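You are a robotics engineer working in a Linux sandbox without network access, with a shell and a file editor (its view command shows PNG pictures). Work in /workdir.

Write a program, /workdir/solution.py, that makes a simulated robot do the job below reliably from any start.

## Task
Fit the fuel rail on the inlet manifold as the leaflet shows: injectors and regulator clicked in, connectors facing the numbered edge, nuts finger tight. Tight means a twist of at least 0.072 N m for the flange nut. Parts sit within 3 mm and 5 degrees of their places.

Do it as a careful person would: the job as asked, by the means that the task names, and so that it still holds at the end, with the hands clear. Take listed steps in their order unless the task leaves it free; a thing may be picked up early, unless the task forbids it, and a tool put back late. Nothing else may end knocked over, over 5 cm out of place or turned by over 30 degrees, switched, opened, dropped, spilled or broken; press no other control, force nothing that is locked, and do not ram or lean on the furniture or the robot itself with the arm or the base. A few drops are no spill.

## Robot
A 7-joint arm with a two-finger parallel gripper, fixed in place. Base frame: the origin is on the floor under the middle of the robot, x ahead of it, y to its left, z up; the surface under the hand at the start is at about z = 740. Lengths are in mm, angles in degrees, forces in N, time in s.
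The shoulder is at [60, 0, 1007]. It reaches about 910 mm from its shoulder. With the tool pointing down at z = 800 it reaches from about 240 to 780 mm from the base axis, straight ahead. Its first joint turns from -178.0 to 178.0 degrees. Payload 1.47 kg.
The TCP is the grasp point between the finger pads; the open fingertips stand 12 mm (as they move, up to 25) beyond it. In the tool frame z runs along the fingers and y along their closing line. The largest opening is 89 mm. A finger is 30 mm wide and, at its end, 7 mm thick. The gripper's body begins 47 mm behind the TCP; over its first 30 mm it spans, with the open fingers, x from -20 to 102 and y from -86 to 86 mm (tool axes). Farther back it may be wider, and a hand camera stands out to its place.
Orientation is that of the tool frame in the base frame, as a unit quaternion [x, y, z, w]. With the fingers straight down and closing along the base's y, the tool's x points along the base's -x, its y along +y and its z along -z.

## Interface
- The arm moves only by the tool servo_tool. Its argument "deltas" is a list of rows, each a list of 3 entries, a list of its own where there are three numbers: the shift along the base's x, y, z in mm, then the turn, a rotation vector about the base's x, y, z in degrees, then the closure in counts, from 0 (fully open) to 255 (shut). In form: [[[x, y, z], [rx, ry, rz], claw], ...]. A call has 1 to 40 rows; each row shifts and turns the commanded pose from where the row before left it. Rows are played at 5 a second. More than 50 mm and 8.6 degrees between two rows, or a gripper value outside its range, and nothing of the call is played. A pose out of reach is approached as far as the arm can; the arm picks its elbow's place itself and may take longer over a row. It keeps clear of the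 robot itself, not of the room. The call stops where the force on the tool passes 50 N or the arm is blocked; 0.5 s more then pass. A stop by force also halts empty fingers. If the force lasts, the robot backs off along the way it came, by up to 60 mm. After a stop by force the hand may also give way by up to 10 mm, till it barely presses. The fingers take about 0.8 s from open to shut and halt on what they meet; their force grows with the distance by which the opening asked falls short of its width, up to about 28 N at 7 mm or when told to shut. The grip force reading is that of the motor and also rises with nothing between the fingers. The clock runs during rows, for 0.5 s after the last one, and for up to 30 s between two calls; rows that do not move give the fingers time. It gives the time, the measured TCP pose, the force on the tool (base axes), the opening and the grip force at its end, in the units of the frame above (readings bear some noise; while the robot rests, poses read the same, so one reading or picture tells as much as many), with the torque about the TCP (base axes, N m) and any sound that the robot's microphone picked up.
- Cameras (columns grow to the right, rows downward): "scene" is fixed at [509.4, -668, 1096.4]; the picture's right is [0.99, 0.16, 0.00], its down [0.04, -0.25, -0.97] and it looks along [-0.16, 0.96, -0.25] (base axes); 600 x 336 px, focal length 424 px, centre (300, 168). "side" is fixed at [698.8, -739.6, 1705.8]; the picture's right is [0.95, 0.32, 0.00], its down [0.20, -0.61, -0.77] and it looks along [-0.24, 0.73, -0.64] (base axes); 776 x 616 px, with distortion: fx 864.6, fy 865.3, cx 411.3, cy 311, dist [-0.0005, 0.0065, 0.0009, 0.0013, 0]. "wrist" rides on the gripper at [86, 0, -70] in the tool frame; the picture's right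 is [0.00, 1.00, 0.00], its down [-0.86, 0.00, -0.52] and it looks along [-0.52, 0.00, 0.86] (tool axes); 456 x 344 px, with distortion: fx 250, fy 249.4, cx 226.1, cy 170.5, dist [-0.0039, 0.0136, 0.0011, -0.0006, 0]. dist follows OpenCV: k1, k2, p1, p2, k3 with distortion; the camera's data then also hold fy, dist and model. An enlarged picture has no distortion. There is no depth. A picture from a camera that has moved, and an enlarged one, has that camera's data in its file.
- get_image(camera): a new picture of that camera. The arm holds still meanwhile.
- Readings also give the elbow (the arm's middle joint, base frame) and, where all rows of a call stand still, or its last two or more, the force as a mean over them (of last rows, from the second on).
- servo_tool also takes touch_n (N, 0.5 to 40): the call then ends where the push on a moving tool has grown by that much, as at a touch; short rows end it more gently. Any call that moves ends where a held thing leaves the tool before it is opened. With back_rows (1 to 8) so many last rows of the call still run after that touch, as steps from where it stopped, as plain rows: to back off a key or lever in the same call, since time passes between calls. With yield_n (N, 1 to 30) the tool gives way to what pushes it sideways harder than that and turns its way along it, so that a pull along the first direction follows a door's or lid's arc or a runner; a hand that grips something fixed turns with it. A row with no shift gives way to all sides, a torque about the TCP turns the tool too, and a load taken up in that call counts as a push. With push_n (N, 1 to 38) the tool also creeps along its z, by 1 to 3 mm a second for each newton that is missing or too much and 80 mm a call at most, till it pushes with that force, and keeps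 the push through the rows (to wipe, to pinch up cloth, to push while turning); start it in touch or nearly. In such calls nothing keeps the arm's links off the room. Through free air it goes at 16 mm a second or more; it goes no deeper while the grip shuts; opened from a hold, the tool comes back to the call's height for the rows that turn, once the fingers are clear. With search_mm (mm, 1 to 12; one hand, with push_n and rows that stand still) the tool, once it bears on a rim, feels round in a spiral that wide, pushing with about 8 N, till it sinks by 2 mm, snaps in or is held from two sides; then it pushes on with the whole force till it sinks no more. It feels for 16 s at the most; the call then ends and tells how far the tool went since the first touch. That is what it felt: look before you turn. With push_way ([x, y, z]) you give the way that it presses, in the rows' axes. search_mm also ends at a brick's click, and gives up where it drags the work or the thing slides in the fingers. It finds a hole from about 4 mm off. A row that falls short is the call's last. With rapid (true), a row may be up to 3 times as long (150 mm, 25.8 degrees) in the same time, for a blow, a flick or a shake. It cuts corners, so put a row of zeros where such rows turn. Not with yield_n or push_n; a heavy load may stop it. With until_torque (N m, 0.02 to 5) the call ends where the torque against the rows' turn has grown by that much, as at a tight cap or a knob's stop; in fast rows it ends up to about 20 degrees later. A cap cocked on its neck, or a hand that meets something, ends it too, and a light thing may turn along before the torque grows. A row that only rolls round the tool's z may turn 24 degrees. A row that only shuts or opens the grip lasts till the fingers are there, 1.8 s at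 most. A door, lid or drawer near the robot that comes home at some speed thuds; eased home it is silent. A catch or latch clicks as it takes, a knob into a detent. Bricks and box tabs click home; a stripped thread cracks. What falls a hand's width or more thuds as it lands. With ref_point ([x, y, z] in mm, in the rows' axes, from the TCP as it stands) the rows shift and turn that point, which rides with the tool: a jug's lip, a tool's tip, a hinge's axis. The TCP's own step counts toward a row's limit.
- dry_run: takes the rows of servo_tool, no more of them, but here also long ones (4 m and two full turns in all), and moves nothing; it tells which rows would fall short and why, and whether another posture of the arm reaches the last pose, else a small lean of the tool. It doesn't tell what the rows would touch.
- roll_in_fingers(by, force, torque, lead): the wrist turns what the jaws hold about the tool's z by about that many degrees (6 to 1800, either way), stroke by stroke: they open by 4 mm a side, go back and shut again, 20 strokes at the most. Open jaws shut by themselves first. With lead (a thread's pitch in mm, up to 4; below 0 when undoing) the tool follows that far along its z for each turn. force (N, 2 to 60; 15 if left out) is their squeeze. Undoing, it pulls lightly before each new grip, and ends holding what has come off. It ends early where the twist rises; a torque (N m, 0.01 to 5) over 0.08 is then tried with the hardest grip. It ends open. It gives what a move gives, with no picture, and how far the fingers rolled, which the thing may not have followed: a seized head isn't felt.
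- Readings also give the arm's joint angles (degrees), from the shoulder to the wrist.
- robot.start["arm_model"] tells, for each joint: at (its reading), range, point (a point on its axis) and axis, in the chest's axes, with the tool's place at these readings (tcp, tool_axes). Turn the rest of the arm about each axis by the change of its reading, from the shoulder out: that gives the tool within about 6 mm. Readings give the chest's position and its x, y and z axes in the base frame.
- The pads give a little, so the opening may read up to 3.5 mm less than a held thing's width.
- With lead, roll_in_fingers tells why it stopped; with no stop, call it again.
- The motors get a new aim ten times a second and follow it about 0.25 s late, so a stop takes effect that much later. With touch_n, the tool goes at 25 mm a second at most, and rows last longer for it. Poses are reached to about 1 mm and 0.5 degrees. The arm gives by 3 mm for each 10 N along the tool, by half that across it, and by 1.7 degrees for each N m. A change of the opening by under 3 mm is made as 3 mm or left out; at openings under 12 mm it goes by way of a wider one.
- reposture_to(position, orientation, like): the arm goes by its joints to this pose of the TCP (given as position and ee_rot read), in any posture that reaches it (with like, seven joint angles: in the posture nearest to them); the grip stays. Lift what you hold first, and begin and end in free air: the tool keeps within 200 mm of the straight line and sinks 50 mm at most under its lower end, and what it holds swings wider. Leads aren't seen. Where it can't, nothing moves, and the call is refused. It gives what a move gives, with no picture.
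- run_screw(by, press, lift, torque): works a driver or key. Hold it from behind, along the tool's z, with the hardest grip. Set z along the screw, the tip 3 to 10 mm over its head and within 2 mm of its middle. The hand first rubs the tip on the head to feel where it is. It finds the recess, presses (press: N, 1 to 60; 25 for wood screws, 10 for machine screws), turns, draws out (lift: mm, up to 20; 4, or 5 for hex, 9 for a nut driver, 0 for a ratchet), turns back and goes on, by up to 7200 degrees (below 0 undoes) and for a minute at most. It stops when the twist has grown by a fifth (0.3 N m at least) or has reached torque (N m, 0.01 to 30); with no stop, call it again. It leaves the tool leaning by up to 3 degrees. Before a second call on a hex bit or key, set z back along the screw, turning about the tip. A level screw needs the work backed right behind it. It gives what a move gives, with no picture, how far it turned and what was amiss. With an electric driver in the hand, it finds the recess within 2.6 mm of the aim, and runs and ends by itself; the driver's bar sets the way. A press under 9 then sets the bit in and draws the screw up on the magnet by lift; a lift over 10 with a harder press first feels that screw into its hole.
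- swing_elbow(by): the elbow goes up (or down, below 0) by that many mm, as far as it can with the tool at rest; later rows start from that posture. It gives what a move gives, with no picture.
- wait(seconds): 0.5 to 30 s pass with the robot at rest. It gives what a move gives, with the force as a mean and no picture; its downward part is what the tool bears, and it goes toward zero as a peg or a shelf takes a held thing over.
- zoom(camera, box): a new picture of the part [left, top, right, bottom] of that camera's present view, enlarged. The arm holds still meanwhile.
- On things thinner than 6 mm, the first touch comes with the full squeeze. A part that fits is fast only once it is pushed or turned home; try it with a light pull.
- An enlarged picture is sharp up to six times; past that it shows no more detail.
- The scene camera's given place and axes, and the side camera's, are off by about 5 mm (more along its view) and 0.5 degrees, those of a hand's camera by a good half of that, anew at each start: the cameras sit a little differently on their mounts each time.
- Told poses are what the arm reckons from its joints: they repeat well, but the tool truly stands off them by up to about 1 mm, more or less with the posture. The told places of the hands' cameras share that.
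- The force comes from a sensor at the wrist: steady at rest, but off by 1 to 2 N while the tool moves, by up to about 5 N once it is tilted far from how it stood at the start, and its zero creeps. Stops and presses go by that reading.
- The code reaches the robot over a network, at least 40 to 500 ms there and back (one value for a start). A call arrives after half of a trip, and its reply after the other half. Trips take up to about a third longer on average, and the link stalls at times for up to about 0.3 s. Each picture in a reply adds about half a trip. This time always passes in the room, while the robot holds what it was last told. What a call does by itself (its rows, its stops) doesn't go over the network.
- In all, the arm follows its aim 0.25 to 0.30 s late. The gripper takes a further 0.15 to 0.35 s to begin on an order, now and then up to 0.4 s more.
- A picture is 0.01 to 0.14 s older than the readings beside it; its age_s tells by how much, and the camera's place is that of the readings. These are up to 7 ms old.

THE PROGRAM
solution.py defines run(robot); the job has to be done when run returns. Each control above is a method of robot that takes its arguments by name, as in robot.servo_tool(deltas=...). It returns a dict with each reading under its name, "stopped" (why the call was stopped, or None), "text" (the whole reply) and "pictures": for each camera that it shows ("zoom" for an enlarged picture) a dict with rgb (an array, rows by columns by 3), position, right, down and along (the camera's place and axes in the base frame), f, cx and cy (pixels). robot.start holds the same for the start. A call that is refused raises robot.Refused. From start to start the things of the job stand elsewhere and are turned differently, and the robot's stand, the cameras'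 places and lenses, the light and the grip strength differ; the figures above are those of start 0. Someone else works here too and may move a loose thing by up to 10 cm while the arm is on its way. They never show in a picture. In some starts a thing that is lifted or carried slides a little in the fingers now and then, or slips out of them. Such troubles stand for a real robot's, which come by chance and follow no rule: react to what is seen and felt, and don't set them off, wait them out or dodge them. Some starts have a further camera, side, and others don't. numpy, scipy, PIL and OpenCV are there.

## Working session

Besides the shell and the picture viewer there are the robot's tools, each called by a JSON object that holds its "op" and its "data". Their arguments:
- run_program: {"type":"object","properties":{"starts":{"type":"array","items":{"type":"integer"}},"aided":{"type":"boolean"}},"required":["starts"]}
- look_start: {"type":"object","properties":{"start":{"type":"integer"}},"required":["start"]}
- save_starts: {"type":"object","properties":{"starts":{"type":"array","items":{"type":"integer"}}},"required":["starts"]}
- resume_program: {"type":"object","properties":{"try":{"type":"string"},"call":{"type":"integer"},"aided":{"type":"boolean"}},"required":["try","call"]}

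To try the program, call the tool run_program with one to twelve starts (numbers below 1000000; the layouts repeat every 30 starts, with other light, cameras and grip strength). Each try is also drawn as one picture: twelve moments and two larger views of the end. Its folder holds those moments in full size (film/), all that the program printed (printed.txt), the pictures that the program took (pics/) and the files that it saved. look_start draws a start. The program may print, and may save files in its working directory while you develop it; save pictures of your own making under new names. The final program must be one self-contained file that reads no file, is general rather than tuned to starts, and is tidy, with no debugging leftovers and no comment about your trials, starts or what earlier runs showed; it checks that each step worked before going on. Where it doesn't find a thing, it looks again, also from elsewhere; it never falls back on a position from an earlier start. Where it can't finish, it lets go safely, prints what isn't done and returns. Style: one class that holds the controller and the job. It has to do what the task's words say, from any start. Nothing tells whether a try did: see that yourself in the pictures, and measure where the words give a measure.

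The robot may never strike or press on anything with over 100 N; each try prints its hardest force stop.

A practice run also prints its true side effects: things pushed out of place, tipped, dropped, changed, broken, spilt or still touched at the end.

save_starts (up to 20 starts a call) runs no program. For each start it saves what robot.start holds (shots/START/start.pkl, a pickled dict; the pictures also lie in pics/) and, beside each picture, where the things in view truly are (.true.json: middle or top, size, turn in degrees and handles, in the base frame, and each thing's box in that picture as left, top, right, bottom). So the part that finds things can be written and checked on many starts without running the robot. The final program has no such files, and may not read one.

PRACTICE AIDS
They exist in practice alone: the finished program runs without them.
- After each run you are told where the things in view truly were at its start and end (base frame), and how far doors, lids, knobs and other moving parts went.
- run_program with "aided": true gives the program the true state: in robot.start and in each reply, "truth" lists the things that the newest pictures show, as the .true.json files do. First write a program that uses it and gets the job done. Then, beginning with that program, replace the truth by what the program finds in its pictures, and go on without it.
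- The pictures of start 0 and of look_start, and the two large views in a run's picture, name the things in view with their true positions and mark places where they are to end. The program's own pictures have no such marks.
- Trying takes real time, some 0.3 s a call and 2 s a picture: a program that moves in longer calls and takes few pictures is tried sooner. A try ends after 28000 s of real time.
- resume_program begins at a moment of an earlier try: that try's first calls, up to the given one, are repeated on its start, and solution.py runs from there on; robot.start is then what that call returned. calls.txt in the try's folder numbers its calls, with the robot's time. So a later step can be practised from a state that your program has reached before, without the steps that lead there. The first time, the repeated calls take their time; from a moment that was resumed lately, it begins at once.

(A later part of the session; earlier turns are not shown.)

```bash
cd /workdir && sed -n 520,960p job.py
```

```text
    marks, weights = np.array(marks), np.array(weights)[:, None] / sum(weights)
    step, size = 0.4, 40
    centre = np.array([point[0], point[1], floor + height])
    grid = level_grid(centre, 36, step)
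    poses = shift(*centre) @ turn(z=np.arange(0, 360, 6)) @ turn(y=90) @ shift(*-MIDDLE[kind])
    scores = np.zeros((len(poses), *np.subtract(grid.shape[:2], 2 * size)))
    for view in views:
        down, right = np.gradient(cv2.GaussianBlur(np.log(sample(view.maps['light'], view, grid) + 10), (0, 0), 0.8), step)
        slopes = (right + 1j * down) ** 2 / (right ** 2 + down ** 2 + 0.08 ** 2)
        slopes = cv2.GaussianBlur(np.float32(np.dstack([slopes.real, slopes.imag])), (0, 0), 0.8)
        eye = view.pose[:3, 3]
        for pose, score in zip(poses, scores):
            rays = apply(pose, marks) - eye
            points, ahead = np.swapaxes(eye - centre + rays * (centre[2] - eye[2]) / rays[..., 2:], 0, 1)
            columns, rows = np.clip(np.int32(np.round(points[:, :2].T / step)) + size, 0, 2 * size)
            template = np.zeros((2 * size + 1, 2 * size + 1, 2), np.float32)
            np.add.at(template, (rows, columns), -weights * turn(z=2 * heading(ahead - points))[:, :2, 0])
            score += cv2.matchTemplate(slopes, template, cv2.TM_CCORR) / len(views)
    best, row, column = np.unravel_index(scores.argmax(), scores.shape)
    item = thing(kind, shift(*grid[row + size, column + size] - centre) @ poses[best])
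    item.score = scores.max() / enough
    return item


class FuelRailJob:
    """The controller and the job. A step that goes wrong raises RuntimeError and is tried again."""

    def __init__(self, robot):
        self.robot = robot
        self.troubles = (RuntimeError, ValueError, cv2.error, robot.Refused)
        self.arm = {key: np.array(value, float) for key, value in robot.start['arm_model'].items()}
        self.chest = np.array(robot.start['chest position'])
        self.shoulder = self.chest + self.arm['point'][0]
        self.lens = robot.start['pictures']['wrist']
        self.mount = np.eye(4)
        self.table = self.bench = self.manifold = self.held = self.slipped_at = None
        self.things, self.mirages, self.misses = [], [], []
        self.claw = self.tries = 0
        self.clicked = False
        self.note(robot.start)

    # ------------------------------------------------------------ the arm and its room

    def note(self, reply):
        self.reply = reply
        self.tool = shift(*reply['position'])
        self.tool[:3, :3] = Rotation.from_quat(reply['ee_rot']).as_matrix()
        self.gap = reply['finger_gap']
        for sound in re.findall('snap|click|pop', str(reply.get('heard'))):
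            self.clicked = sound != 'pop'
        if self.held and self.held.firm and (abs(self.gap - self.held.width) > 2.5 or 'left the tool' in str(reply['stopped'])):
            self.held.firm, self.slipped_at = False, self.tool[:3, 3]
            raise RuntimeError(f'the {self.held.kind} slipped')
        return reply['stopped']

    def pressing(self):
        return norm(self.reply['contact_force']) > 12

    def bearing(self, point):
        return heading(point - self.shoulder)

    def polar(self, bearing, radius, height):
        """The shift to a point given around the arm's first joint."""
        angle = np.radians(bearing)
        return shift(self.shoulder[0] + radius * np.cos(angle), self.shoulder[1] + radius * np.sin(angle), height)

    def forward(self, joints):
        """Tool poses, joint points and joint axes for rows of joint angles."""
        link = np.tile(shift(*self.chest), (len(joints), 1, 1))
        points, axes = [], []
        for angles, point, axis in zip((joints - self.arm['at']).T, self.arm['point'], unit(self.arm['axis'])):
            points.append(apply(link, point))
            axes.append(link[:, :3, :3] @ axis)
            link = link @ shift(*point) @ turn(*np.outer(axis, angles)) @ shift(*-point)
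        return link @ frame(*self.arm['tool_axes'], self.arm['tcp']), np.stack(points, 1), np.stack(axes, 1)

    def solve(self, poses):
        """Joint angles with the elbow up, and how strained they are (infinite out of reach)."""
        joints = np.tile([0.0, 20, 0, 105, 0, 60, 0], (len(poses), 1))
        joints[:, 0] = self.bearing(poses[:, :3, 3])
        yaws = heading(np.stack([poses[:, 0, 0] - poses[:, 1, 1], poses[:, 1, 0] + poses[:, 0, 1]], -1))
        joints[:, 6] = wrap(joints[:, 0] - yaws)
        for step in range(24):
            tools, points, axes = self.forward(joints)
            error = np.hstack([(poses - tools)[:, :3, 3] / 300, np.radians(spin(tools, poses))])
            columns = np.concatenate([np.cross(axes, tools[:, None, :3, 3] - points) / 300, axes], 2)
            jacobian = np.swapaxes(columns, 1, 2)
            change = np.zeros_like(joints)
            change[:, 2] = -0.4 * np.radians(joints[:, 2]) * (step < 17)
            wanted = error[..., None] - jacobian @ change[..., None]
            change += (columns @ np.linalg.solve(jacobian @ columns + 1e-3 * np.eye(6), wanted))[..., 0]
            joints += np.degrees(change / np.maximum(1, abs(change).max(1, keepdims=True) / 0.35))
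        joints[:, 6] = wrap(joints[:, 6])
        swivel, roll, twist = abs(joints[:, [0, 4, 6]].T)
        elbow, wrist = joints[:, 3], joints[:, 5]
        strain = 6 * (ramp(elbow, 135, 178) + ramp(elbow, 50, 30) + ramp(wrist, 45, 15) + ramp(roll, 60, 120))
        strain += 4 * ramp(twist, 130, 165) + 8 * ramp(twist, 160, 170) + twist / 90 + 6 * ramp(swivel, 85, SWIVEL)
        fine = (norm(error, axis=1) < 0.004) & (STRAIGHTEST < elbow) & (elbow < 173) & (15 < wrist) & (wrist < 150)
        return joints, np.where(fine & (swivel < SWIVEL) & (roll < 120) & (twist < 174), strain, np.inf)

    def room(self, points, radii, things):
        """How far each ball stays from the things, up to 30 mm."""
        columns, radii = points.reshape(-1, 3).T.copy(), np.broadcast_to(radii, points.shape[:-1]).ravel()
        room = np.full(len(radii), 30.0)
        for item in things:
            near = np.flatnonzero(distance(BOUNDS[item.kind], item.pose, columns) < radii + 30)
            if len(near):
                close = columns[:, near]
                least = np.min([distance(solid, item.pose, close) for solid in SHAPES[item.kind]], axis=0)
                room[near] = np.minimum(room[near], least - radii[near])
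        return room.reshape(points.shape[:-1])

    def others(self, item):
        return [other for other in self.things if other is not item]

    def clearance(self, poses, gap, things, laden=False):
        """The room left around the hand, and if laden around what it holds, at each pose."""
        balls = hand_balls(gap)
        if laden and self.held:
            load = part_balls(self.held.kind)
            balls = np.vstack([balls, np.column_stack([apply(self.held.grip, load[:, :3]), load[:, 3]])])
        points = apply(poses, balls[:, :3])
        above = points[..., 2] - balls[:, 3] - TABLE + np.where(balls[:, 3] < 6, 8, 0)
        return np.minimum(self.room(points, balls[:, 3], things), above).min(1)

    def arm_clearance(self, joints):
        _, points, _ = self.forward(joints)
        centres = np.swapaxes(np.linspace(points[:, 3], points[:, 4], 6), 0, 1)
        return np.minimum(self.room(centres, 65, self.things), centres[..., 2] - 65 - TABLE).min(1)

    def way_out(self, tools, gap, things, aslant=False):
        """For each pose, the shift to where the hand stands free, and the least room on that way.

        The way leads straight up or, if aslant and there is more room so, back along the fingers.
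        """
        shifts, rooms = np.zeros((len(tools), 3)), np.zeros(len(tools))
        for ways in (np.tile(UP, (len(tools), 1)), -tools[:, :3, 2])[:1 + aslant]:
            between_pads = abs((ways * tools[:, :3, 1]).sum(1)) < 0.2
            going = np.flatnonzero((rooms < 8) & (between_pads | (not aslant)))
            lengths, least = np.zeros((2, len(tools)))
            least[going] = 30
            for length in (8, 18, 30, 42, 60, 80, 105):
                poses = shift(*length * ways[going].T) @ tools[going]
                if length > 40:
                    within = np.isfinite(self.solve(poses)[1])
                    going, poses = going[within], poses[within]
                room = self.clearance(poses, gap, things)
                lengths[going], least[going] = length, np.minimum(least[going], room)
                going = going[(room > rooms[going]) & ((length < 40) | (room < 14))]
                if not len(going):
                    break
            better = (least > rooms) & (lengths > 40)
            shifts[better], rooms[better] = (ways * lengths[:, None])[better], least[better]
        return shifts, rooms

    def rate(self, poses, gap, things, costs=0.0, most=40, enter=None):
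        """What each pose costs for tight room and strain. The cheapest are judged, the rest cost infinity.

        enter: the hand must also be free to come to it, 'straight' from above or 'aslant'.
        """
        costs, rated = costs + np.zeros(len(poses)), np.full(len(poses), np.inf)
        wanted = np.flatnonzero(np.isfinite(costs))
        room = self.clearance(poses[wanted], gap, things)
        costs[wanted] += np.where(room > 0.5, 12 * ramp(room, 6, 0.5) + 2 * ramp(room, 20, 6), np.inf)
        order = np.argsort(costs)[:np.isfinite(costs).sum()]
        for first in range(0, len(order), 100):
            batch = order[first:first + 100]
            joints, strain = self.solve(poses[batch])
            rated[batch] = np.where(self.arm_clearance(joints) > 10, costs[batch] + strain, np.inf)
            batch = batch[np.isfinite(rated[batch])]
            if enter and len(batch):
                room = self.way_out(poses[batch], gap, things, enter == 'aslant')[1]
                rated[batch] += np.where(room > 1, 3 * ramp(room, 10, 5) + 12 * ramp(room, 5, 1), np.inf)
            if np.isfinite(rated).sum() >= most:
                break
        return rated

    # ------------------------------------------------------------ moving

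    def play(self, rows, **options):
        """Plays rows of (shift, turn) as far as the arm reaches, and tells why they stopped, if they did."""
        for first in range(0, len(rows), 40):
            deltas = [[np.float64(move).tolist(), np.float64(twist).tolist(), self.claw]
                      for move, twist in rows[first:first + 40]]
            stopped = self.note(self.robot.servo_tool(deltas=deltas, **options))
            if stopped or any('out of reach' in key for key in self.reply):
                return stopped
        return None

    def follow(self, path, step=40.0, **options):
        rows, here = [], self.tool
        for goal in path:
            move, twist = (goal - here)[:3, 3], spin(here, goal)
            count = int(max(norm(move) / step, norm(twist) / 8)) + 1
            rows += [(move / count, twist / count)] * count
            here = goal
        return self.play(rows + STILL, **options)

    def set_gap(self, gap):
        self.claw = int(np.clip(round(255 * (1 - gap / FULL_GAP)), 0, 255))
        self.play(STILL)

    def spread(self, gap):
        """Sets the empty hand's opening, and first goes up if the fingers would meet something."""
        sweep = np.linspace(self.gap, gap, int(abs(gap - self.gap) / 12) + 2)[1:]
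        if abs(gap - self.gap) > 2 and min(self.clearance(self.tool[None], g, self.things)[0] for g in sweep) < 5:
            self.travel(self.lookout(self.bearing(self.tool[:3, 3])))
        self.set_gap(gap)

    def lower(self, depth, force, step=1.0):
        """Goes down until a touch of this force, and tells whether there was one."""
        count = int(np.ceil(abs(depth) / step))
        return self.play([(-UP * depth / count, 0 * UP)] * count + STILL, touch_n=force) is not None

    def move_by(self, offset):
        goal = shift(*offset) @ self.tool
        stopped = self.follow([goal], step=5, touch_n=GUARD)
        if stopped and 'blocked' in stopped and 'hand on' not in stopped:
            self.reposture(goal)
        elif stopped:
            raise RuntimeError(f'stopped on the way out: {stopped}')

    def rise(self, height):
        self.move_by(height * UP)

    def route(self, goal, margin=22.0):
        """The shortest clear path to a pose, by way of raised and sidelong poses where they are needed."""
        stops = [self.tool, goal]
        for end in stops[:2]:
            bearing = self.bearing(end[:3, 3])
            yaw = bearing - np.clip(self.solve(end[None])[0][0, 6], -120, 120)
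            stops += [shift(z=rise) @ end for rise in (25, 50, 90, 140, 200, 270)] + [end @ shift(z=-70)]
            stops += [shift(*end[:3, 3] + 90 * UP) @ downward(heading(end[:3, 0]))]
            stops += [shift(*side) @ end for side in apply(turn(z=bearing + np.arange(90, 271, 45)), (100, 0, 10))]
            stops += [self.polar(bearing, 420, z) @ downward(yaw) for z in (920, 1000, 1090)]
        stops = np.array(stops)
        joints, strain = self.solve(stops)
        strain[:2] = 0
        lengths = norm(stops[:, None, :3, 3] - stops[:, :3, 3], axis=2) + 20 + strain + strain[:, None]
        if self.held:
            loads = apply(inv(self.manifold.pose), apply(stops @ self.held.grip, MIDDLE[self.held.kind]))
            x, y, _ = np.linspace(loads[:, None], loads[None], 20).T
            lengths *= 1 + 3 * ((abs(x) < 235) & (-45 < y) & (y < 140)).mean(2)
        end_room = self.clearance(stops[:2], self.gap, self.things, True) - 2
        legs = {}

        def leg(a, b):
            straight = norm(stops[a, :2, 3] - stops[b, :2, 3]) < 1 and norm(spin(stops[a], stops[b])) < 1
            count = int(max(abs(joints[a] - joints[b]).max() / 3, norm((stops[a] - stops[b])[:3, 3]) / 15)) + 2
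            angles = np.linspace(joints[a], joints[b], count)
            path = self.forward(angles)[0]
            path[:, 2, 3] = np.linspace(stops[a, 2, 3], stops[b, 2, 3], count)
            path[-1] = stops[b]
            needed = np.full(count, margin)
            for end, room in zip(stops, end_room):
                away = norm((path - end)[:, :2, 3], axis=1) + abs(spin(path, end)).max(1)
                needed = np.minimum(needed, room + away / 6)
            if (self.clearance(path, self.gap, self.things, True) < needed).any() or self.arm_clearance(angles).min() < 5:
                lengths[a, b] = np.inf
            return path[-1:] if straight else path[::-2][::-1]

        while True:
            before = dijkstra(lengths, indices=0, return_predecessors=True)[1]
            if before[1] < 0 and margin > 10:
                return self.route(goal, 10.0)
            if before[1] < 0:
                raise RuntimeError('no clear way for the hand')
            steps = [(before[1], 1)]
            while steps[0][0]:
                steps.insert(0, (before[steps[0][0]], steps[0][0]))
            legs.update({step: leg(*step) for step in steps if step not in legs})
            if all(np.isfinite(lengths[step]) for step in steps):
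                return [pose for step in steps for pose in legs[step]]

    def travel(self, goal, mend=True):
        """Goes to a pose by a clear path, by feel where it is tight, and mends the posture if the elbow has drifted."""
        path = self.route(goal)
        tight = self.clearance(np.array([self.tool, *path]), self.gap, self.things, True) < 5
        for slow, legs in groupby(range(len(path)), lambda leg: tight[leg:leg + 2].any()):
            options = {'step': 5, 'touch_n': GUARD} if slow else {'step': 18 if self.held else 48}
            stopped = self.follow([path[leg] for leg in legs], **options)
            if stopped:
                raise RuntimeError(f'stopped on the way: {stopped}')
        swivel, shoulder, drift = self.reply['joint angles'][:3]
        if abs(drift) > (20 if abs(swivel) < 88 else 6) and not self.held:
            if goal[2, 3] > 1000:
                self.reposture(goal)
            elif abs(drift) > 45 and mend:
                self.travel(self.lookout(self.bearing(goal[:3, 3])))
                self.travel(goal, mend=False)
            elif abs(shoulder) > 12:
                self.note(self.robot.swing_elbow(by=150))
        if norm((goal - self.tool)[:3, 3]) > 5 or norm(spin(self.tool, goal)) > 3:
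            raise RuntimeError('the arm fell short')

    def reposture(self, goal):
        """Moves by the joints to a pose, into the plain posture with the elbow up."""
        self.note(self.robot.reposture_to(position=goal[:3, 3].tolist(),
                                          orientation=Rotation.from_matrix(goal[:3, :3]).as_quat().tolist(),
                                          like=self.solve(goal[None])[0][0].tolist()))

    def lookout(self, bearing):
        """A pose high over the table from which the camera looks outward."""
        bearing = np.clip(bearing, 6 - SWIVEL, SWIVEL - 6)
        return self.polar(bearing, 460, 1085) @ downward(bearing, 28)

    # ------------------------------------------------------------ seeing

    def picture(self, point=None, half=None):
        """A view from the wrist camera, enlarged to half mm around a point if one is given."""
        size = np.array(self.lens['rgb'].shape[1::-1], float)
        centre, extent = size / 2, size / 2
        if point is not None:
            local = apply(inv(self.tool @ CAMERA), point)
            extent = extent * np.clip(self.lens['f'] * half / local[2] / extent[1], 1 / 6, 1)
            centre = local[:2] / local[2] * self.lens['f'] + [self.lens['cx'], self.lens['cy']]
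            centre = np.clip(centre, extent, size - extent)
        shot = self.robot.zoom(camera='wrist', box=[*map(float, centre - extent), *map(float, centre + extent)])
        return self.develop(shot['pictures']['zoom'], self.tool, self.gap)

    def develop(self, picture, tool, gap):
        """A view: the picture's colour maps, its camera and where the hand doesn't cover it."""
        told = frame(picture['right'], picture['down'], picture['along'], picture['position'])
        view = Record(rgb=picture['rgb'], told=told, pose=told @ self.mount, f=picture['f'],
                      centre=np.array([picture['cx'], picture['cy']]),
                      seen=np.ones(picture['rgb'].shape[:2], np.float32))
        balls = hand_balls(gap)
        centres = apply(tool, balls[:, :3])
        depths = apply(inv(view.pose), centres)[:, 2]
        for pixel, depth, radius in zip(project(view, centres), depths, balls[:, 3]):
            if depth > 40 and radius < 20:
                cv2.circle(view.seen, np.int32(pixel).tolist(), int((radius + 5) * view.f / depth), 0, -1)
        view.open = view.seen
        if self.table is not None:
            view.maps = classify(view.rgb, self.table)
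        return view

    def all_of(self, kind, fixed=False):
        return [item for item in self.things if item.kind == kind and item.fixed == fixed]

    def uncovered(self, view, kind):
        """Where in the view a thing of this kind could show, and nothing known could be taken for it."""
        mask = view.seen.copy()
        for item in self.things:
            alike = 'block' in item.kind if 'block' in kind else kind in TINY and item.kind in ('injector', 'regulator', 'rail', 'leaflet')
            for solid in SHAPES[item.kind] if item.fixed or item.kind != kind else ():
                corners = apply(item.pose, solid.corners)
                if alike or (item.fixed and (corners[:, 2].max() > TABLE + 30 or kind == 'leaflet')):
                    paint(mask, project(view, corners), 0)
        return cv2.erode(mask, np.ones((3, 3), np.uint8))

    def find_leaflet(self, views):
        """The leaflet stands behind the manifold, with paper inside its border and none outside."""
        edge = [(x, 0, 0) for x in range(-200, 201, 25)] + [(x, 0, z) for x in (-210, 210) for z in range(10, 150, 20)]
        inward = np.array([(0, 0, 1) if z == 0 else (-np.sign(x), 0, 0) for x, _, z in edge])
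        inner = apply(turn(x=-30), edge + 7 * inward)
        outer = np.where(inward[:, 2:] > 0, np.array(edge) - [0, 9, 0], apply(turn(x=-30), edge - 9 * inward))
        x, y, yaw = np.array(list(product(range(-300, 301, 12), range(120, 381, 8), range(-45, 46, 3)))).T
        poses = self.manifold.pose @ shift(x, y) @ turn(z=yaw)
        scores = np.zeros(len(poses))
        for view in views:
            view.open = self.uncovered(view, 'leaflet')
            signed = (view.maps['paper'] - 0.5) * view.open
            for batch in np.array_split(np.arange(len(poses)), 8):
                inside, outside = (sample(signed, view, apply(poses[batch], points)) for points in (inner, outer))
                scores[batch] += np.minimum(inside, -outside).sum(1) + (inside - outside).sum(1) / 2
        leaflet = thing('leaflet', poses[scores.argmax()], fixed=True)
        return fit(leaflet, views, (20, 20, 0.05, 0.01, 0.01, 10), reach=12, colours=['paper'])

    def in_sight(self, item, views):
        corners = apply(item.pose, CORNERS[item.kind])
        return np.max([sample(view.seen, view, corners) for view in views], axis=0).mean() > 0.9

    def search(self, kind, views, centre, half, floor=TABLE):
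        """The things of a kind that the views show within a square, the likeliest first."""
        look = LOOKS[kind]
        step = float(np.clip(min(RADIUS[kind] / 10, half / 80), 1, 2.5))
        margin = int(2 * RADIUS[kind] / step) + 14
        grid = level_grid(np.array([centre[0], centre[1], floor + look.height]), half, step)
        for view in views:
            view.open = self.uncovered(view, kind)
        maps = mosaic(views, [view.open for view in views], look.colours, grid)
        maps = {colour: np.pad(values, margin) for colour, values in maps.items()}
        main = maps[look.colours[0]]
        origin = grid[0, 0] - [margin * step, margin * step, look.height]
        poses = [turn(z=yaw) @ resting(kind, rest) for rest in look.rests for yaw in look.yaws]
        stencils = [stencil(kind, pose, step) for pose in poses]
        size = len(stencils[0][look.colours[0]]) // 2
        blur = min(RADIUS[kind] / 4, 20) / step
        seeds = cv2.GaussianBlur(main, (0, 0), blur) - cv2.blur(main, (int(10 * blur) | 1,) * 2)
        if self.bench is not None:
            on_bench = np.zeros_like(main)
            paint(on_bench, (self.bench - origin[:2]) / step, 1)
            seeds *= on_bench
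        found = []
        for _ in range(look.tries):
            row, column = np.unravel_index(seeds.argmax(), seeds.shape)
            if seeds.max() < 0.15:
                break
            top, left = max(row - margin, 0), max(column - margin, 0)
            window = np.s_[top:row + margin + 1, left:column + margin + 1]
            guesses = []
            for group in np.split(np.arange(len(poses)), len(look.rests)):
                matches = [cv2.minMaxLoc(sum(cv2.matchTemplate(maps[colour][window], weights, cv2.TM_CCORR)
                                             for colour, weights in stencils[i].items())) for i in group]
                best = np.argmax([match[1] for match in matches])
                _, score, _, (x, y) = matches[best]
                if score > 0.25:
                    item = thing(kind, shift(*origin + step * np.array([left + x + size, top + y + size, 0])) @ poses[group[best]])
                    item.match = score
                    guesses.append(fit(item, views, self.slack(kind, half), reach=np.clip(RADIUS[kind] / 8, 4, 20)))
            if guesses:
                item = max(guesses, key=lambda guess: evidence(guess, views))
                found.append(item)
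                for solid, image in product(SHAPES[kind], (main, seeds)):
                    paint(image, (apply(item.pose, solid.corners) - origin)[:, :2] / step, 0)
            cv2.circle(seeds, (int(column), int(row)), int(3 * blur), 0, -1)
            if guesses and item.match > 0.6 and look.count == 1:
                break
        return sorted(found, key=lambda item: -item.match)

    @staticmethod
    def slack(kind, half):
        if kind in PINCHES and half < 300:
            return (10, 10, 3, 20, 20, 20)
        return (10, 10, 0.5, 3, 3, 20) if kind in DEPTHS else (20, 20, 0.05, 0.01, 0.01, 10)

    def outline_bench(self, views, centre):
        """The outline of the table, as the hull of the large patches of its colour."""
        grid = level_grid(np.array([centre[0], centre[1], TABLE]), 900, 4)
        bare = mosaic(views, [view.seen for view in views], ['table'], grid)['table']
        patches = cv2.morphologyEx(np.uint8(bare > 0.5), cv2.MORPH_OPEN, np.ones((3, 3), np.uint8))
        _, labels, stats, _ = cv2.connectedComponentsWithStats(patches)
        large = np.uint8((stats[labels, cv2.CC_STAT_AREA] > 600) & (labels > 0))
        self.bench = cv2.convexHull(np.float32(grid[cv2.dilate(large, np.ones((13, 13), np.uint8)) > 0][:, :2]))[:, 0]

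    def scan(self, views, centre):
        """Lists the loose things that the views show."""
        for kind in ('injector block', 'regulator block', 'rail', 'regulator', 'injector'):
            found = self.search(kind, views, centre, 750)
            for item in found:
```

```bash
cd /workdir && sed -n 960,1380p job.py
```

```text
            for item in found:
                item.doubt = 1 if self.believable(item, views) else 40
                item.doubt += 25 * sum(norm(middle(item) - point) < 10 for point in self.mirages)
            self.things += sorted(found, key=lambda item: item.doubt)[:LOOKS[kind].count - len(self.all_of(kind, True))]
        step = 1.5
        grid = level_grid(np.array([centre[0], centre[1], TABLE + 12]), 750, step)
        masks = [self.uncovered(view, 'nut') for view in views]
        scores, brightness = spots(mosaic(views, masks, ['grey', 'grey tint', 'light', 'table', 'wood', 'blue'], grid), step)
        on_bench = np.zeros_like(scores)
        paint(on_bench, (self.bench - grid[0, 0, :2]) / step, 1)
        scores *= on_bench
        if self.slipped_at is not None:
            scores *= 1 + 0.7 * ramp(norm((grid - self.slipped_at)[..., :2], axis=2), 160, 60) * ramp(scores, 0.6, 0.3)
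        for point in self.mirages:
            scores[norm((grid - point)[..., :2], axis=2) < 10] *= 0.6
        for spare in range(-sum(2 - len(self.all_of(kind, fixed=True)) for kind in TINY), 2 + self.tries):
            peak = np.unravel_index(scores.argmax(), scores.shape)
            if scores[peak] > (0.15 if spare < 0 or self.tries > 2 else 0.3):
                item = thing('nut' if brightness[peak] > 0.25 else 'spacer', shift(*grid[peak][:2], TABLE))
                item.doubt = 1 + 60 * ramp(scores[peak], 0.65, 0.2)
                self.things.append(item)
            scores[norm(grid - grid[peak], axis=2) < 15] = 0

    def believable(self, item, views):
        return item.match > 0.35 and item.score > 0.3 and self.in_sight(item, views)

    def look(self, point, half, attitude=None, sides=(0,), skip=None):
        """Enlarged views of a point from nearly above, if possible with the tool turned to this attitude.

        sides: for each view, the angle by which the camera stands to the side.
        """
        bearing = self.bearing(point)
        attitudes = [downward(bearing + yaw, lean) for yaw in range(-135, 136, 45) for lean in (0, 15, 30)]
        costs = [12 + norm(spin(self.tool, pose)) / 30 for pose in attitudes]
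        if attitude is not None:
            attitudes.append(frame(*attitude[:3, :3].T))
            costs.append(0)
        choices = list(product(range(len(attitudes)), (10, 17, 25, 32), (135, 160, 200, 250, 320)))
        index, angle, span = (np.array(column) for column in zip(*choices))
        turned = np.array(attitudes)[index]
        spread = np.degrees(np.arctan(0.7 * half / span))
        costs = np.array(costs)[index] + span / 40 + 40 * ramp(31 - angle + spread, 32, 42)
        costs += 20 * ramp(angle + spread, 42, 52)
        stations = []
        for side in sides:
            rays = unit(np.stack([-np.tan(np.radians(angle)), 0 * angle + np.tan(np.radians(side)), 1 + 0 * angle], 1))
            rays = (turned[:, :3, :3] @ rays[..., None])[..., 0]
            stations.append(shift(*(point - rays * span[:, None]).T) @ turned @ shift(*-CAMERA[:3, 3]))
            sightline = point - rays[:, None] * np.arange(30, 135, 15)[:, None]
            costs += 20 * ramp(self.room(sightline, 0, self.others(skip)).min(1), half / 3, 0)
            costs += (np.degrees(np.arccos(-rays[:, 2])) / 10) ** 2 / len(sides)
            costs += np.where(self.clearance(stations[-1], self.gap, self.things, True) > 12, 0, np.inf)
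        for poses in stations:
            costs = self.rate(poses, self.gap, self.things, costs, most=10)
        if not np.isfinite(costs.min()):
            raise RuntimeError('no place to look from')
        views = []
        for pose in sorted((poses[costs.argmin()] for poses in stations), key=lambda p: norm(p - self.tool)):
            self.travel(pose)
            views.append(self.picture(point, half))
        return views

    def find_ring(self, point, radius, sign=1, reach=4):
        view, = self.look(point, radius + reach + 8)
        return ring(view, point, radius, reach, sign)

    def find_manifold(self):
        """Sweeps the camera round, first toward the front, until the blue plate is in sight."""
        start = self.bearing(self.tool[:3, 3])
        self.reposture(self.lookout(np.clip(start, -80, 80)))
        self.things, views = [], []
        for swing in (0, 35, 70, -35, 105, -70, 140):
            self.travel(self.lookout(start - np.copysign(1, start) * swing))
            views.append(self.picture())
            self.table = table_colour([view.rgb for view in views])
            for view in views:
                view.maps = classify(view.rgb, self.table)
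            for item in self.search('manifold', views, self.shoulder, 850):
                facing = item.pose[:3, 1] @ unit(item.pose[:3, 3] - self.shoulder)
                if item.match > 0.45 and facing > 0.4:
                    item.fixed = True
                    self.manifold, self.things = item, [item]
                    return
        raise RuntimeError('the manifold is not in sight')

    def calibrate(self):
        """Finds how the camera sits on the hand, and the manifold's place, from its bosses and studs."""
        views = []
        for x, yaws in ((-70, (0, 100, 200)), (70, (160, 60, -20))):
            for yaw in yaws:
                self.travel(self.manifold.pose @ shift(x, -15, 215) @ downward(yaw + 10 * (self.tries % 3)))
                views.append(self.picture())
        first = self.manifold.pose

        def poses(values):
            return shift(*values[:3]) @ turn(*values[3:6]), first @ shift(*values[6:9]) @ turn(z=values[9])

        def misses(values):
            mount, manifold = poses(values)
            pairs = [(apply(inv(told @ mount) @ manifold, mark), ray) for told, mark, ray in sightings]
            return np.concatenate([(local - ray * local[2])[:2] for local, ray in pairs]
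                                  + [values / [20, 20, 20, 2, 2, 2, 50, 50, 3, 20]])

        values = np.zeros(10)
        for reach, marks in ((12, [(b, BORE, 1) for b in BOSSES]),
                             (2, [(b, BORE, 1) for b in BOSSES] + [(s, 3, -1) for s in STUDS])):
            sightings = []
            for view, (mark, radius, sign) in product(views, marks):
                centre = ring(view, apply(self.manifold.pose, mark), radius, reach, sign)
                if centre is not None:
                    local = apply(inv(view.pose), centre)
                    sightings.append((view.told, mark, local / local[2]))
            if len(sightings) < 8:
                raise RuntimeError('the bosses are not in sight')
            result = least_squares(misses, values, loss='soft_l1', f_scale=0.3)
            values = result.x
            self.mount, self.manifold.pose = poses(values)
            for view in views:
                view.pose = view.told @ self.mount
        if np.median(abs(result.fun)) > 0.6:
            raise RuntimeError('the bosses do not match the manifold')

    def survey(self):
        """Looks over the whole table and lists all that lies on it."""
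        centre, back = apply(self.manifold.pose, [(0, 0, 0), (0, 160, 0)])
        ahead = self.bearing(centre)
        side = 1 if wrap(self.bearing(self.tool[:3, 3]) - ahead) < 0 else -1
        stations = [(ahead + side * angle, 580, 31) for angle in (-48, -16, 16, 48)]
        stations.insert(2, (self.bearing(back), min(norm((back - self.shoulder)[:2]), 690), 31))
        stations += [(ahead + side * angle, 390, 24) for angle in (42, 0, -42)]
        views, swing = [], (0, 0, 12, -12, 26, -26)[self.tries % 6]
        for bearing, radius, lean in stations:
            bearing = np.clip(bearing + swing, 6 - SWIVEL, SWIVEL - 6)
            self.travel(self.polar(bearing, radius, 1060) @ downward(bearing, lean))
            views.append(self.picture())
        self.outline_bench(views, centre)
        self.things = [item for item in self.things if item.fixed and item.kind != 'leaflet']
        self.things.append(self.find_leaflet(views))
        self.scan(views, centre)

    def sight_tabs(self, rail, attitude):
        """Measures an upright rail by the holes in its tabs, and tells whether both were found."""
        if rail.pose[2, 2] < 0.98:
            return False
        if rail.pose[2, 3] < TABLE + 5:
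            rail.pose = shift(*rail.pose[:2, 3], TABLE) @ turn(z=heading(rail.pose[:3, 0]))
        views = [self.look(apply(rail.pose, tab), 60, attitude, skip=rail)[0] for tab in TABS]
        guess = fit(thing('rail', rail.pose), views, (10, 10, 0.3, 0.3, 0.3, 5))
        holes = [ring(view, apply(guess.pose, tab), 5.15, 3) for view, tab in zip(views, TABS)]
        if holes[0] is None or holes[1] is None:
            return False
        rail.pose = shift(*np.mean(holes, 0)) @ turn(z=heading(holes[1] - holes[0])) @ shift(*-np.mean(TABS, 0))
        return True

    @staticmethod
    def sight_bore(part, views, floor):
        """Measures a nut or spacer that stands on an end by its bore, and tells whether that was found."""
        for kind, (height, radius) in TINY.items():
            mouths = [ring(view, np.array([*middle(part)[:2], floor + height]), radius, 13) for view in views]
            if all(mouth is not None for mouth in mouths) and norm(mouths[0] - mouths[1]) < 2.5:
                rims = [ring(view, mouth, 8, 1, -1) for view, mouth in zip(views, mouths)]
                flange_up = kind == 'nut' and all(rim is not None and norm(rim - mouth) < 1 for rim, mouth in zip(rims, mouths))
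                part.kind, part.pose = kind, shift(*np.mean(mouths, 0)) @ (turn(x=180) if flange_up else shift(z=-height))
                return True
        return False

    def examine(self, part, attitude=None):
        """Measures a loose part closely, and tells whether it is there."""
        self.spread(FULL_GAP)
        centre = middle(part)
        if part.kind != 'rail':
            views = self.look(centre, max(RADIUS[part.kind] + 16, 32), attitude, (-15, 15), part)
        elif not self.tries and not part.moves and self.sight_tabs(part, attitude):
            return True
        else:
            views = [view for x in (-110, 90) for view in self.look(apply(part.pose, (x, 0, 22)), 120, attitude, (-15, 15), part)]
        supports = [item for item in self.things if item.kind not in PINCHES]
        floors = [TABLE] + [z for z in (TABLE + 8, TABLE + 21)
                            if part.kind != 'rail' and self.room(np.array([[*centre[:2], z]]), 0, supports)[0] < 10]
        if part.kind in TINY and any(self.sight_bore(part, views, floor) for floor in floors):
            return True
        if part.kind in TINY:
            guesses = [on_side(kind, views, centre, floor) for kind, floor in product(TINY, floors)]
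            best = max((guess for guess in guesses if guess.score > 1), key=lambda guess: guess.score, default=None)
        else:
            guesses = []
            for floor in floors:
                found = [(norm((middle(item) - centre)[:2]), item) for item in self.search(part.kind, views, centre, RADIUS[part.kind] + 25, floor)
                         if self.believable(item, views)]
                guesses += [item for away, item in sorted(found, key=lambda pair: pair[0])[:1] if away < 20 + 20 * (part.kind == 'rail')]
            best = max(guesses, key=lambda guess: evidence(guess, views), default=None)
        if best is None:
            return False
        if best.kind == 'regulator':
            reverse = thing(best.kind, best.pose @ shift(z=59.5) @ turn(x=180))
            best = max(best, fit(reverse, views, self.slack(best.kind, 0)), key=lambda guess: evidence(guess, views))
        part.kind, part.pose = best.kind, best.pose
        if part.kind in DEPTHS:
            settle(part, views)
        elif part.kind == 'rail':
            self.sight_tabs(part, attitude)
        return True

    def standing(self, kind, pose, attitude=None):
        """The injector or regulator that stands about at this pose, measured closely, or None."""
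        centre = apply(pose, MIDDLE[kind])
        self.spread(FULL_GAP)
        known = [item for item in self.things if item.kind == kind and norm(middle(item) - centre) < 25]
        self.things = [item for item in self.things if all(item is not other for other in known)]
        part = thing(kind, pose, fixed=True)
        self.things.append(part)
        views = self.look(centre, RADIUS[kind] + 16, attitude, (-15, 15), part)
        colours = LOOKS[kind].colours[:1]
        guesses = [fit(thing(kind, pose @ turn(z=yaw)), views, (5, 5, 0.05, 0.01, 0.01, 20), colours=colours)
                   for yaw in range(0, 360, 40 if kind == 'injector' else 360)]
        part.pose = max(guesses, key=lambda guess: evidence(guess, views)).pose
        leaning = fit(thing(kind, part.pose), views, (5, 5, 2, 5, 5, 20), 4, colours=colours)
        fit(leaning, views, (5, 5, 2, 5, 5, 20), 2.5, colours=colours, sharp=True)
        fit(part, views, (5, 5, 2, 0.01, 0.01, 20), 2.5, colours=colours, sharp=True)
        if leaning.score > part.score + 0.05 and leaning.pose[2, 2] > np.cos(np.radians(10)):
            part.pose, part.score = leaning.pose, leaning.score
        if part.score > 0.7:
            part.pose[2, 3] = pose[2, 3]
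            return part
        self.things = self.others(part) + [item for item in known if not item.fixed]
        return None

    # ------------------------------------------------------------ planning grips

    def grips(self, part, up, limit):
        """Ways to take a part, the best first.

        up: the direction that is to point up where it is put. limit: how far the tool may lean from that.
        """
        choices, upright = [], limit == 0
        openings = ((30, 0), (20, 3)) if part.askew else ((14, 0), (7, 5))
        for point, directions, width, cost in PINCHES[part.kind]:
            if width + openings[0][0] > FULL_GAP:
                continue
            centre = apply(part.pose, point)
            tools, costs = [np.empty((0, 4, 4))], [[]]
            for direction in directions:
                closing = part.pose[:3, :3] @ direction
                skew = 0 if directions is AROUND else np.sort(abs(direction))[1]
                if abs(closing[2]) > (0.3 if directions is AROUND else 0.7) or (upright and skew + abs(up @ closing) > 0.02):
                    continue
                down = -up if upright else unit(closing * closing[2] - UP)
                lean, across, depth = np.array(list(product(
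                    [0] if upright else (0, -4, 4, -6, 6, -9, 9, -15, 15, -22, 22, -30, 30, -42, 42, -50, 50, -58, 58),
                    [0] if upright else (0, -5, 5, -9, 9, -12, 12), (2.7, 3.5, 4.5, 6, 9, 13)))).T
                base = frame(np.cross(closing, down), closing, down, centre)
                tools.append(base @ turn(y=lean) @ shift(across, 0, depth - fingertip(width)))
                costs.append(cost + 12 * abs(closing[2]) + 14 * skew + abs(lean) / 30 + abs(across) / 10
                             + 10 * ramp(np.minimum(depth, 15 - abs(across)), 7, 2) + depth / 20)
            tools, costs = np.concatenate(tools), np.concatenate(costs)
            tilts = np.degrees(np.arccos(np.clip(-tools[:, :3, 2] @ up, -1, 1)))
            tips = [(x, y, fingertip(width)) for x in (-14, 14) for y in (-width / 2 - 7, width / 2 + 7)]
            fine = (tilts < limit + 1) & (apply(tools, tips)[..., 2].min(1) > TABLE + (2.4 if part.kind == 'nut' else 1.8))
            tools, costs = tools[fine], (costs + 6 * ramp(tilts, 35, 60) + np.maximum(tilts - STEEPEST, 0))[fine]
            balls = hand_balls(width)
            costs[self.room(apply(tools, balls[:, :3]), balls[:, 3], [part]).min(1) < -1.9] = np.inf
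            for miss in self.misses if len(tools) else ():
                alike = abs(tools[:, :3, 1] @ miss[:3, 1]) * (tools[:, :3, 2] @ miss[:3, 2])
                costs += 10 * (norm((tools - miss)[:, :3, 3], axis=1) < 25) * ramp(alike, 0.85, 1)
            for spare, extra in openings:
                rated = self.rate(tools, width + spare, self.others(part), costs + extra, 200, 'aslant')
                choices += [Record(tool=tools[i], width=width, gap=width + spare, cost=rated[i])
                            for i in np.flatnonzero(np.isfinite(rated))]
        return sorted(choices, key=lambda grip: grip.cost)

    def pair(self, part, places, costs=0.0, limit=61):
        """The best grip with which the part can also be put at one of these places, or None."""
        best, tried, carry = None, [], places @ inv(part.pose)
        for grip in self.grips(part, carry[0, 2, :3], limit) if len(places) else ():
            if len(tried) == 30 or (best and grip.cost > best.cost - 3):
                break
            if any(norm(spin(grip.tool, other.tool)) < 7 and grip.width == other.width for other in tried):
                continue
            tried.append(grip)
            rated = grip.cost + self.rate(carry @ grip.tool, grip.gap, self.others(part), costs, 10, 'straight')
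            if np.isfinite(rated.min()) and (best is None or rated.min() < best.cost):
                best = Record(part=part, grip=grip, place=places[rated.argmin()], cost=rated.min(), aside=False)
        return best

    def free_places(self, part, attitude):
        """Poses in this attitude, but for the yaw, on bare table where the part would be easy to take; and their costs."""
        side, radius, yaw = np.array(list(product(range(-66, 67, 6), range(300, 641, 40), range(0, 360, 30)))).T
        bearing = np.clip(self.bearing(self.manifold.pose[:3, 3]) + side, 15 - SWIVEL, SWIVEL - 15)
        places = self.polar(bearing, radius, TABLE) @ turn(z=yaw) @ resting(part.kind, frame(*attitude[:3, :3].T))
        balls = part_balls(part.kind)
        points = apply(places, balls[:, :3])
        edges = unit(np.roll(self.bench, -1, 0) - self.bench)
        inward = np.column_stack([-edges[:, 1], edges[:, 0]])
        inside = (points[..., :2] @ inward.T - (self.bench * inward).sum(1)).min((1, 2)) > 75
        wide = self.room(points, balls[:, 3] + (10 if part.kind == 'rail' else 40), self.others(part)).min(1)
        costs = 20 * ramp(wide, 30, 0) + norm(points.mean(1) - middle(part), axis=1) / 100 + abs(radius - 480) / 40
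        costs += 10 * ramp(abs(bearing), 65, 85) + 15 * part.moves * ramp(norm(points.mean(1) - middle(part), axis=1), 150, 50)
        if part.kind in DEPTHS:
            costs += 15 * ramp(abs(abs(wrap(heading(places[:, :3, 2]) - bearing)) - 110), 20, 50)
        best = np.argsort(np.where(inside & (wide > 0), costs, np.inf))[:min(150, (inside & (wide > 0)).sum())]
        return places[best], costs[best]

    def lowest_place(self, part, attitude, hold, gap):
        """The best free place for a part with this pose in the tool's frame, as low as the hand gets; and its cost."""
        places, costs = self.free_places(part, attitude)
        if not len(places):
            raise RuntimeError('no bare spot on the table')
        places = shift(z=max(0, 3 - headroom(places[0] @ inv(hold), gap))) @ places
        costs = self.rate(places @ inv(hold), gap, self.others(part), costs, 10, 'straight')
        return places[costs.argmin()], costs.min()

    def plan_aside(self, part):
        """How to lay a part where it is easy to take; an injector or the regulator flat on its side, if that can be."""
        attitudes = [part.pose]
        if part.kind in DEPTHS:
            roll = -heading(-part.pose[2, :2])
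            attitudes.insert(0, turn(y=90) @ turn(z=180 * round(roll / 180) if part.kind == 'injector' else roll))
        for attitude in attitudes:
            plan = self.pair(part, *self.free_places(part, attitude))
            if plan:
                plan.aside, plan.cost = True, plan.cost / 2 + 45 + 30 * part.moves
                return plan
        return None

    def plan_askew(self, part):
        """How to lay aside an injector that can only be taken askew, so that the closing fingers turn it."""
        centre, plans = middle(part), []
        for yaw in (20, -20):
            turned = thing(part.kind, shift(*centre) @ turn(z=yaw) @ shift(*-centre) @ part.pose)
            turned.askew = True
            plan = self.plan_aside(turned)
            if plan:
                plan.part, plan.place = part, plan.place @ inv(turned.pose) @ part.pose
                plans.append(plan)
        return min(plans, key=lambda plan: plan.cost, default=None)

    def plan_righting(self, part):
        """How to turn a part that fell over back up, as far as the hand can lean, and lay it aside.

        A rail on its back is first turned onto its side.
        """
        options, top, steepest, topples = [], Z, STEEPEST, 180
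        if part.kind == 'rail':
            top, steepest, topples = (Y, 52, 42) if part.pose[2, 2] < -0.5 else (Z, 52, 12)
        for grip in self.grips(part, part.pose[:3, :3] @ top, 180):
            hold = inv(grip.tool) @ part.pose
            up = hold[:3, :3] @ top
            lean = np.degrees(np.arccos(np.clip(-up[2], -1, 1)))
            if lean > steepest + topples:
                continue
            attitude = turn(x=180) @ turn(*min(lean, steepest) * unit(np.cross(Z, up))) @ frame(*hold[:3, :3].T)
            rest = resting(part.kind, attitude)
            fall = apply(rest, MIDDLE[part.kind])[2] + max(0, -headroom(shift(z=TABLE) @ rest @ inv(hold), grip.gap))
            options.append((grip.cost + (fall - 10) * (2 if part.kind == 'rail' else 0.5), grip, attitude, hold))
        for cost, grip, attitude, hold in sorted(options, key=lambda option: option[0])[:12]:
            place, strain = self.lowest_place(part, attitude, hold, grip.gap)
            if np.isfinite(strain):
                return Record(part=part, grip=grip, place=place, cost=45 + (cost + strain) / 4, aside=True)
        return None

    def plan(self, part, places):
        """How to bring a part to one of the places: at once, or by first laying it aside."""
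        plan = self.pair(part, places, limit=61 if part.kind in DEPTHS else 0)
        if plan and plan.cost < 45:
            return plan
        fallen = part.kind not in DEPTHS and part.pose[2, 2] < 0.9
        detour = (fallen and self.plan_righting(part)) or self.plan_aside(part)
        if not plan and not detour and part.kind == 'injector':
            return self.plan_askew(part)
        return min(filter(None, (plan, detour)), key=lambda p: p.cost, default=None)

    def plan_here(self, part, places):
        """How to take a part that stands in a hole or on a stud from above, for one of the places."""
        plan = self.pair(part, places, limit=0) or (self.pair(part, places, limit=31) if part.kind in DEPTHS else None)
        if plan is None:
            raise RuntimeError(f'the {part.kind} cannot be taken where it stands')
        return plan

    # ------------------------------------------------------------ handling

    def reach(self, part, grip):
        """Brings the open fingers around a part, and returns the shift that leads back out."""
        out = self.way_out(grip.tool[None], grip.gap, self.others(part), True)[0][0]
        self.spread(grip.gap)
        self.travel(shift(*out) @ grip.tool)
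        stopped = self.follow([shift(*22 * unit(out)) @ grip.tool], step=10, touch_n=5)
        if not stopped or norm((grip.tool - self.tool)[:3, 3]) < 25:
            self.follow([grip.tool], step=3, touch_n=4)
        if norm((grip.tool - self.tool)[:3, 3]) > 2.5 or self.pressing():
            self.back_out(grip, out, 'the fingers met something beside the part')
        return out

    def back_out(self, grip, out, why):
        self.misses.append(grip.tool)
        self.set_gap(grip.gap)
        self.follow([shift(*out) @ grip.tool], step=5, touch_n=GUARD)
        raise RuntimeError(why)

    def take(self, part, grip):
        """Grips a part, and returns the shift that leads back out."""
        out = self.reach(part, grip)
        self.set_gap(0)
        if abs(self.gap - grip.width) > 3:
            self.back_out(grip, out, f'the fingers missed the {part.kind}')
        offset = apply(inv(grip.tool), self.tool[:3, 3]) * [1, 0, 1]
        self.held = Record(kind=part.kind, grip=shift(*-offset) @ inv(grip.tool) @ part.pose, home=part.pose,
                           width=self.gap, opening=grip.gap, firm=True)
        self.things = self.others(part)
        return out

    def tool_for(self, place):
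        return place @ inv(self.held.grip)

    def release(self, fixed=False):
        """Lets go and leaves upward; if one finger lies under the part, first back along the fingers."""
        held, self.held = self.held, None
        item = thing(held.kind, self.tool @ held.grip, fixed)
        self.things.append(item)
        if abs(self.tool[2, 1]) > 0.75:
            self.set_gap(held.width + 7)
            self.move_by(-45 * self.tool[:3, 2])
```

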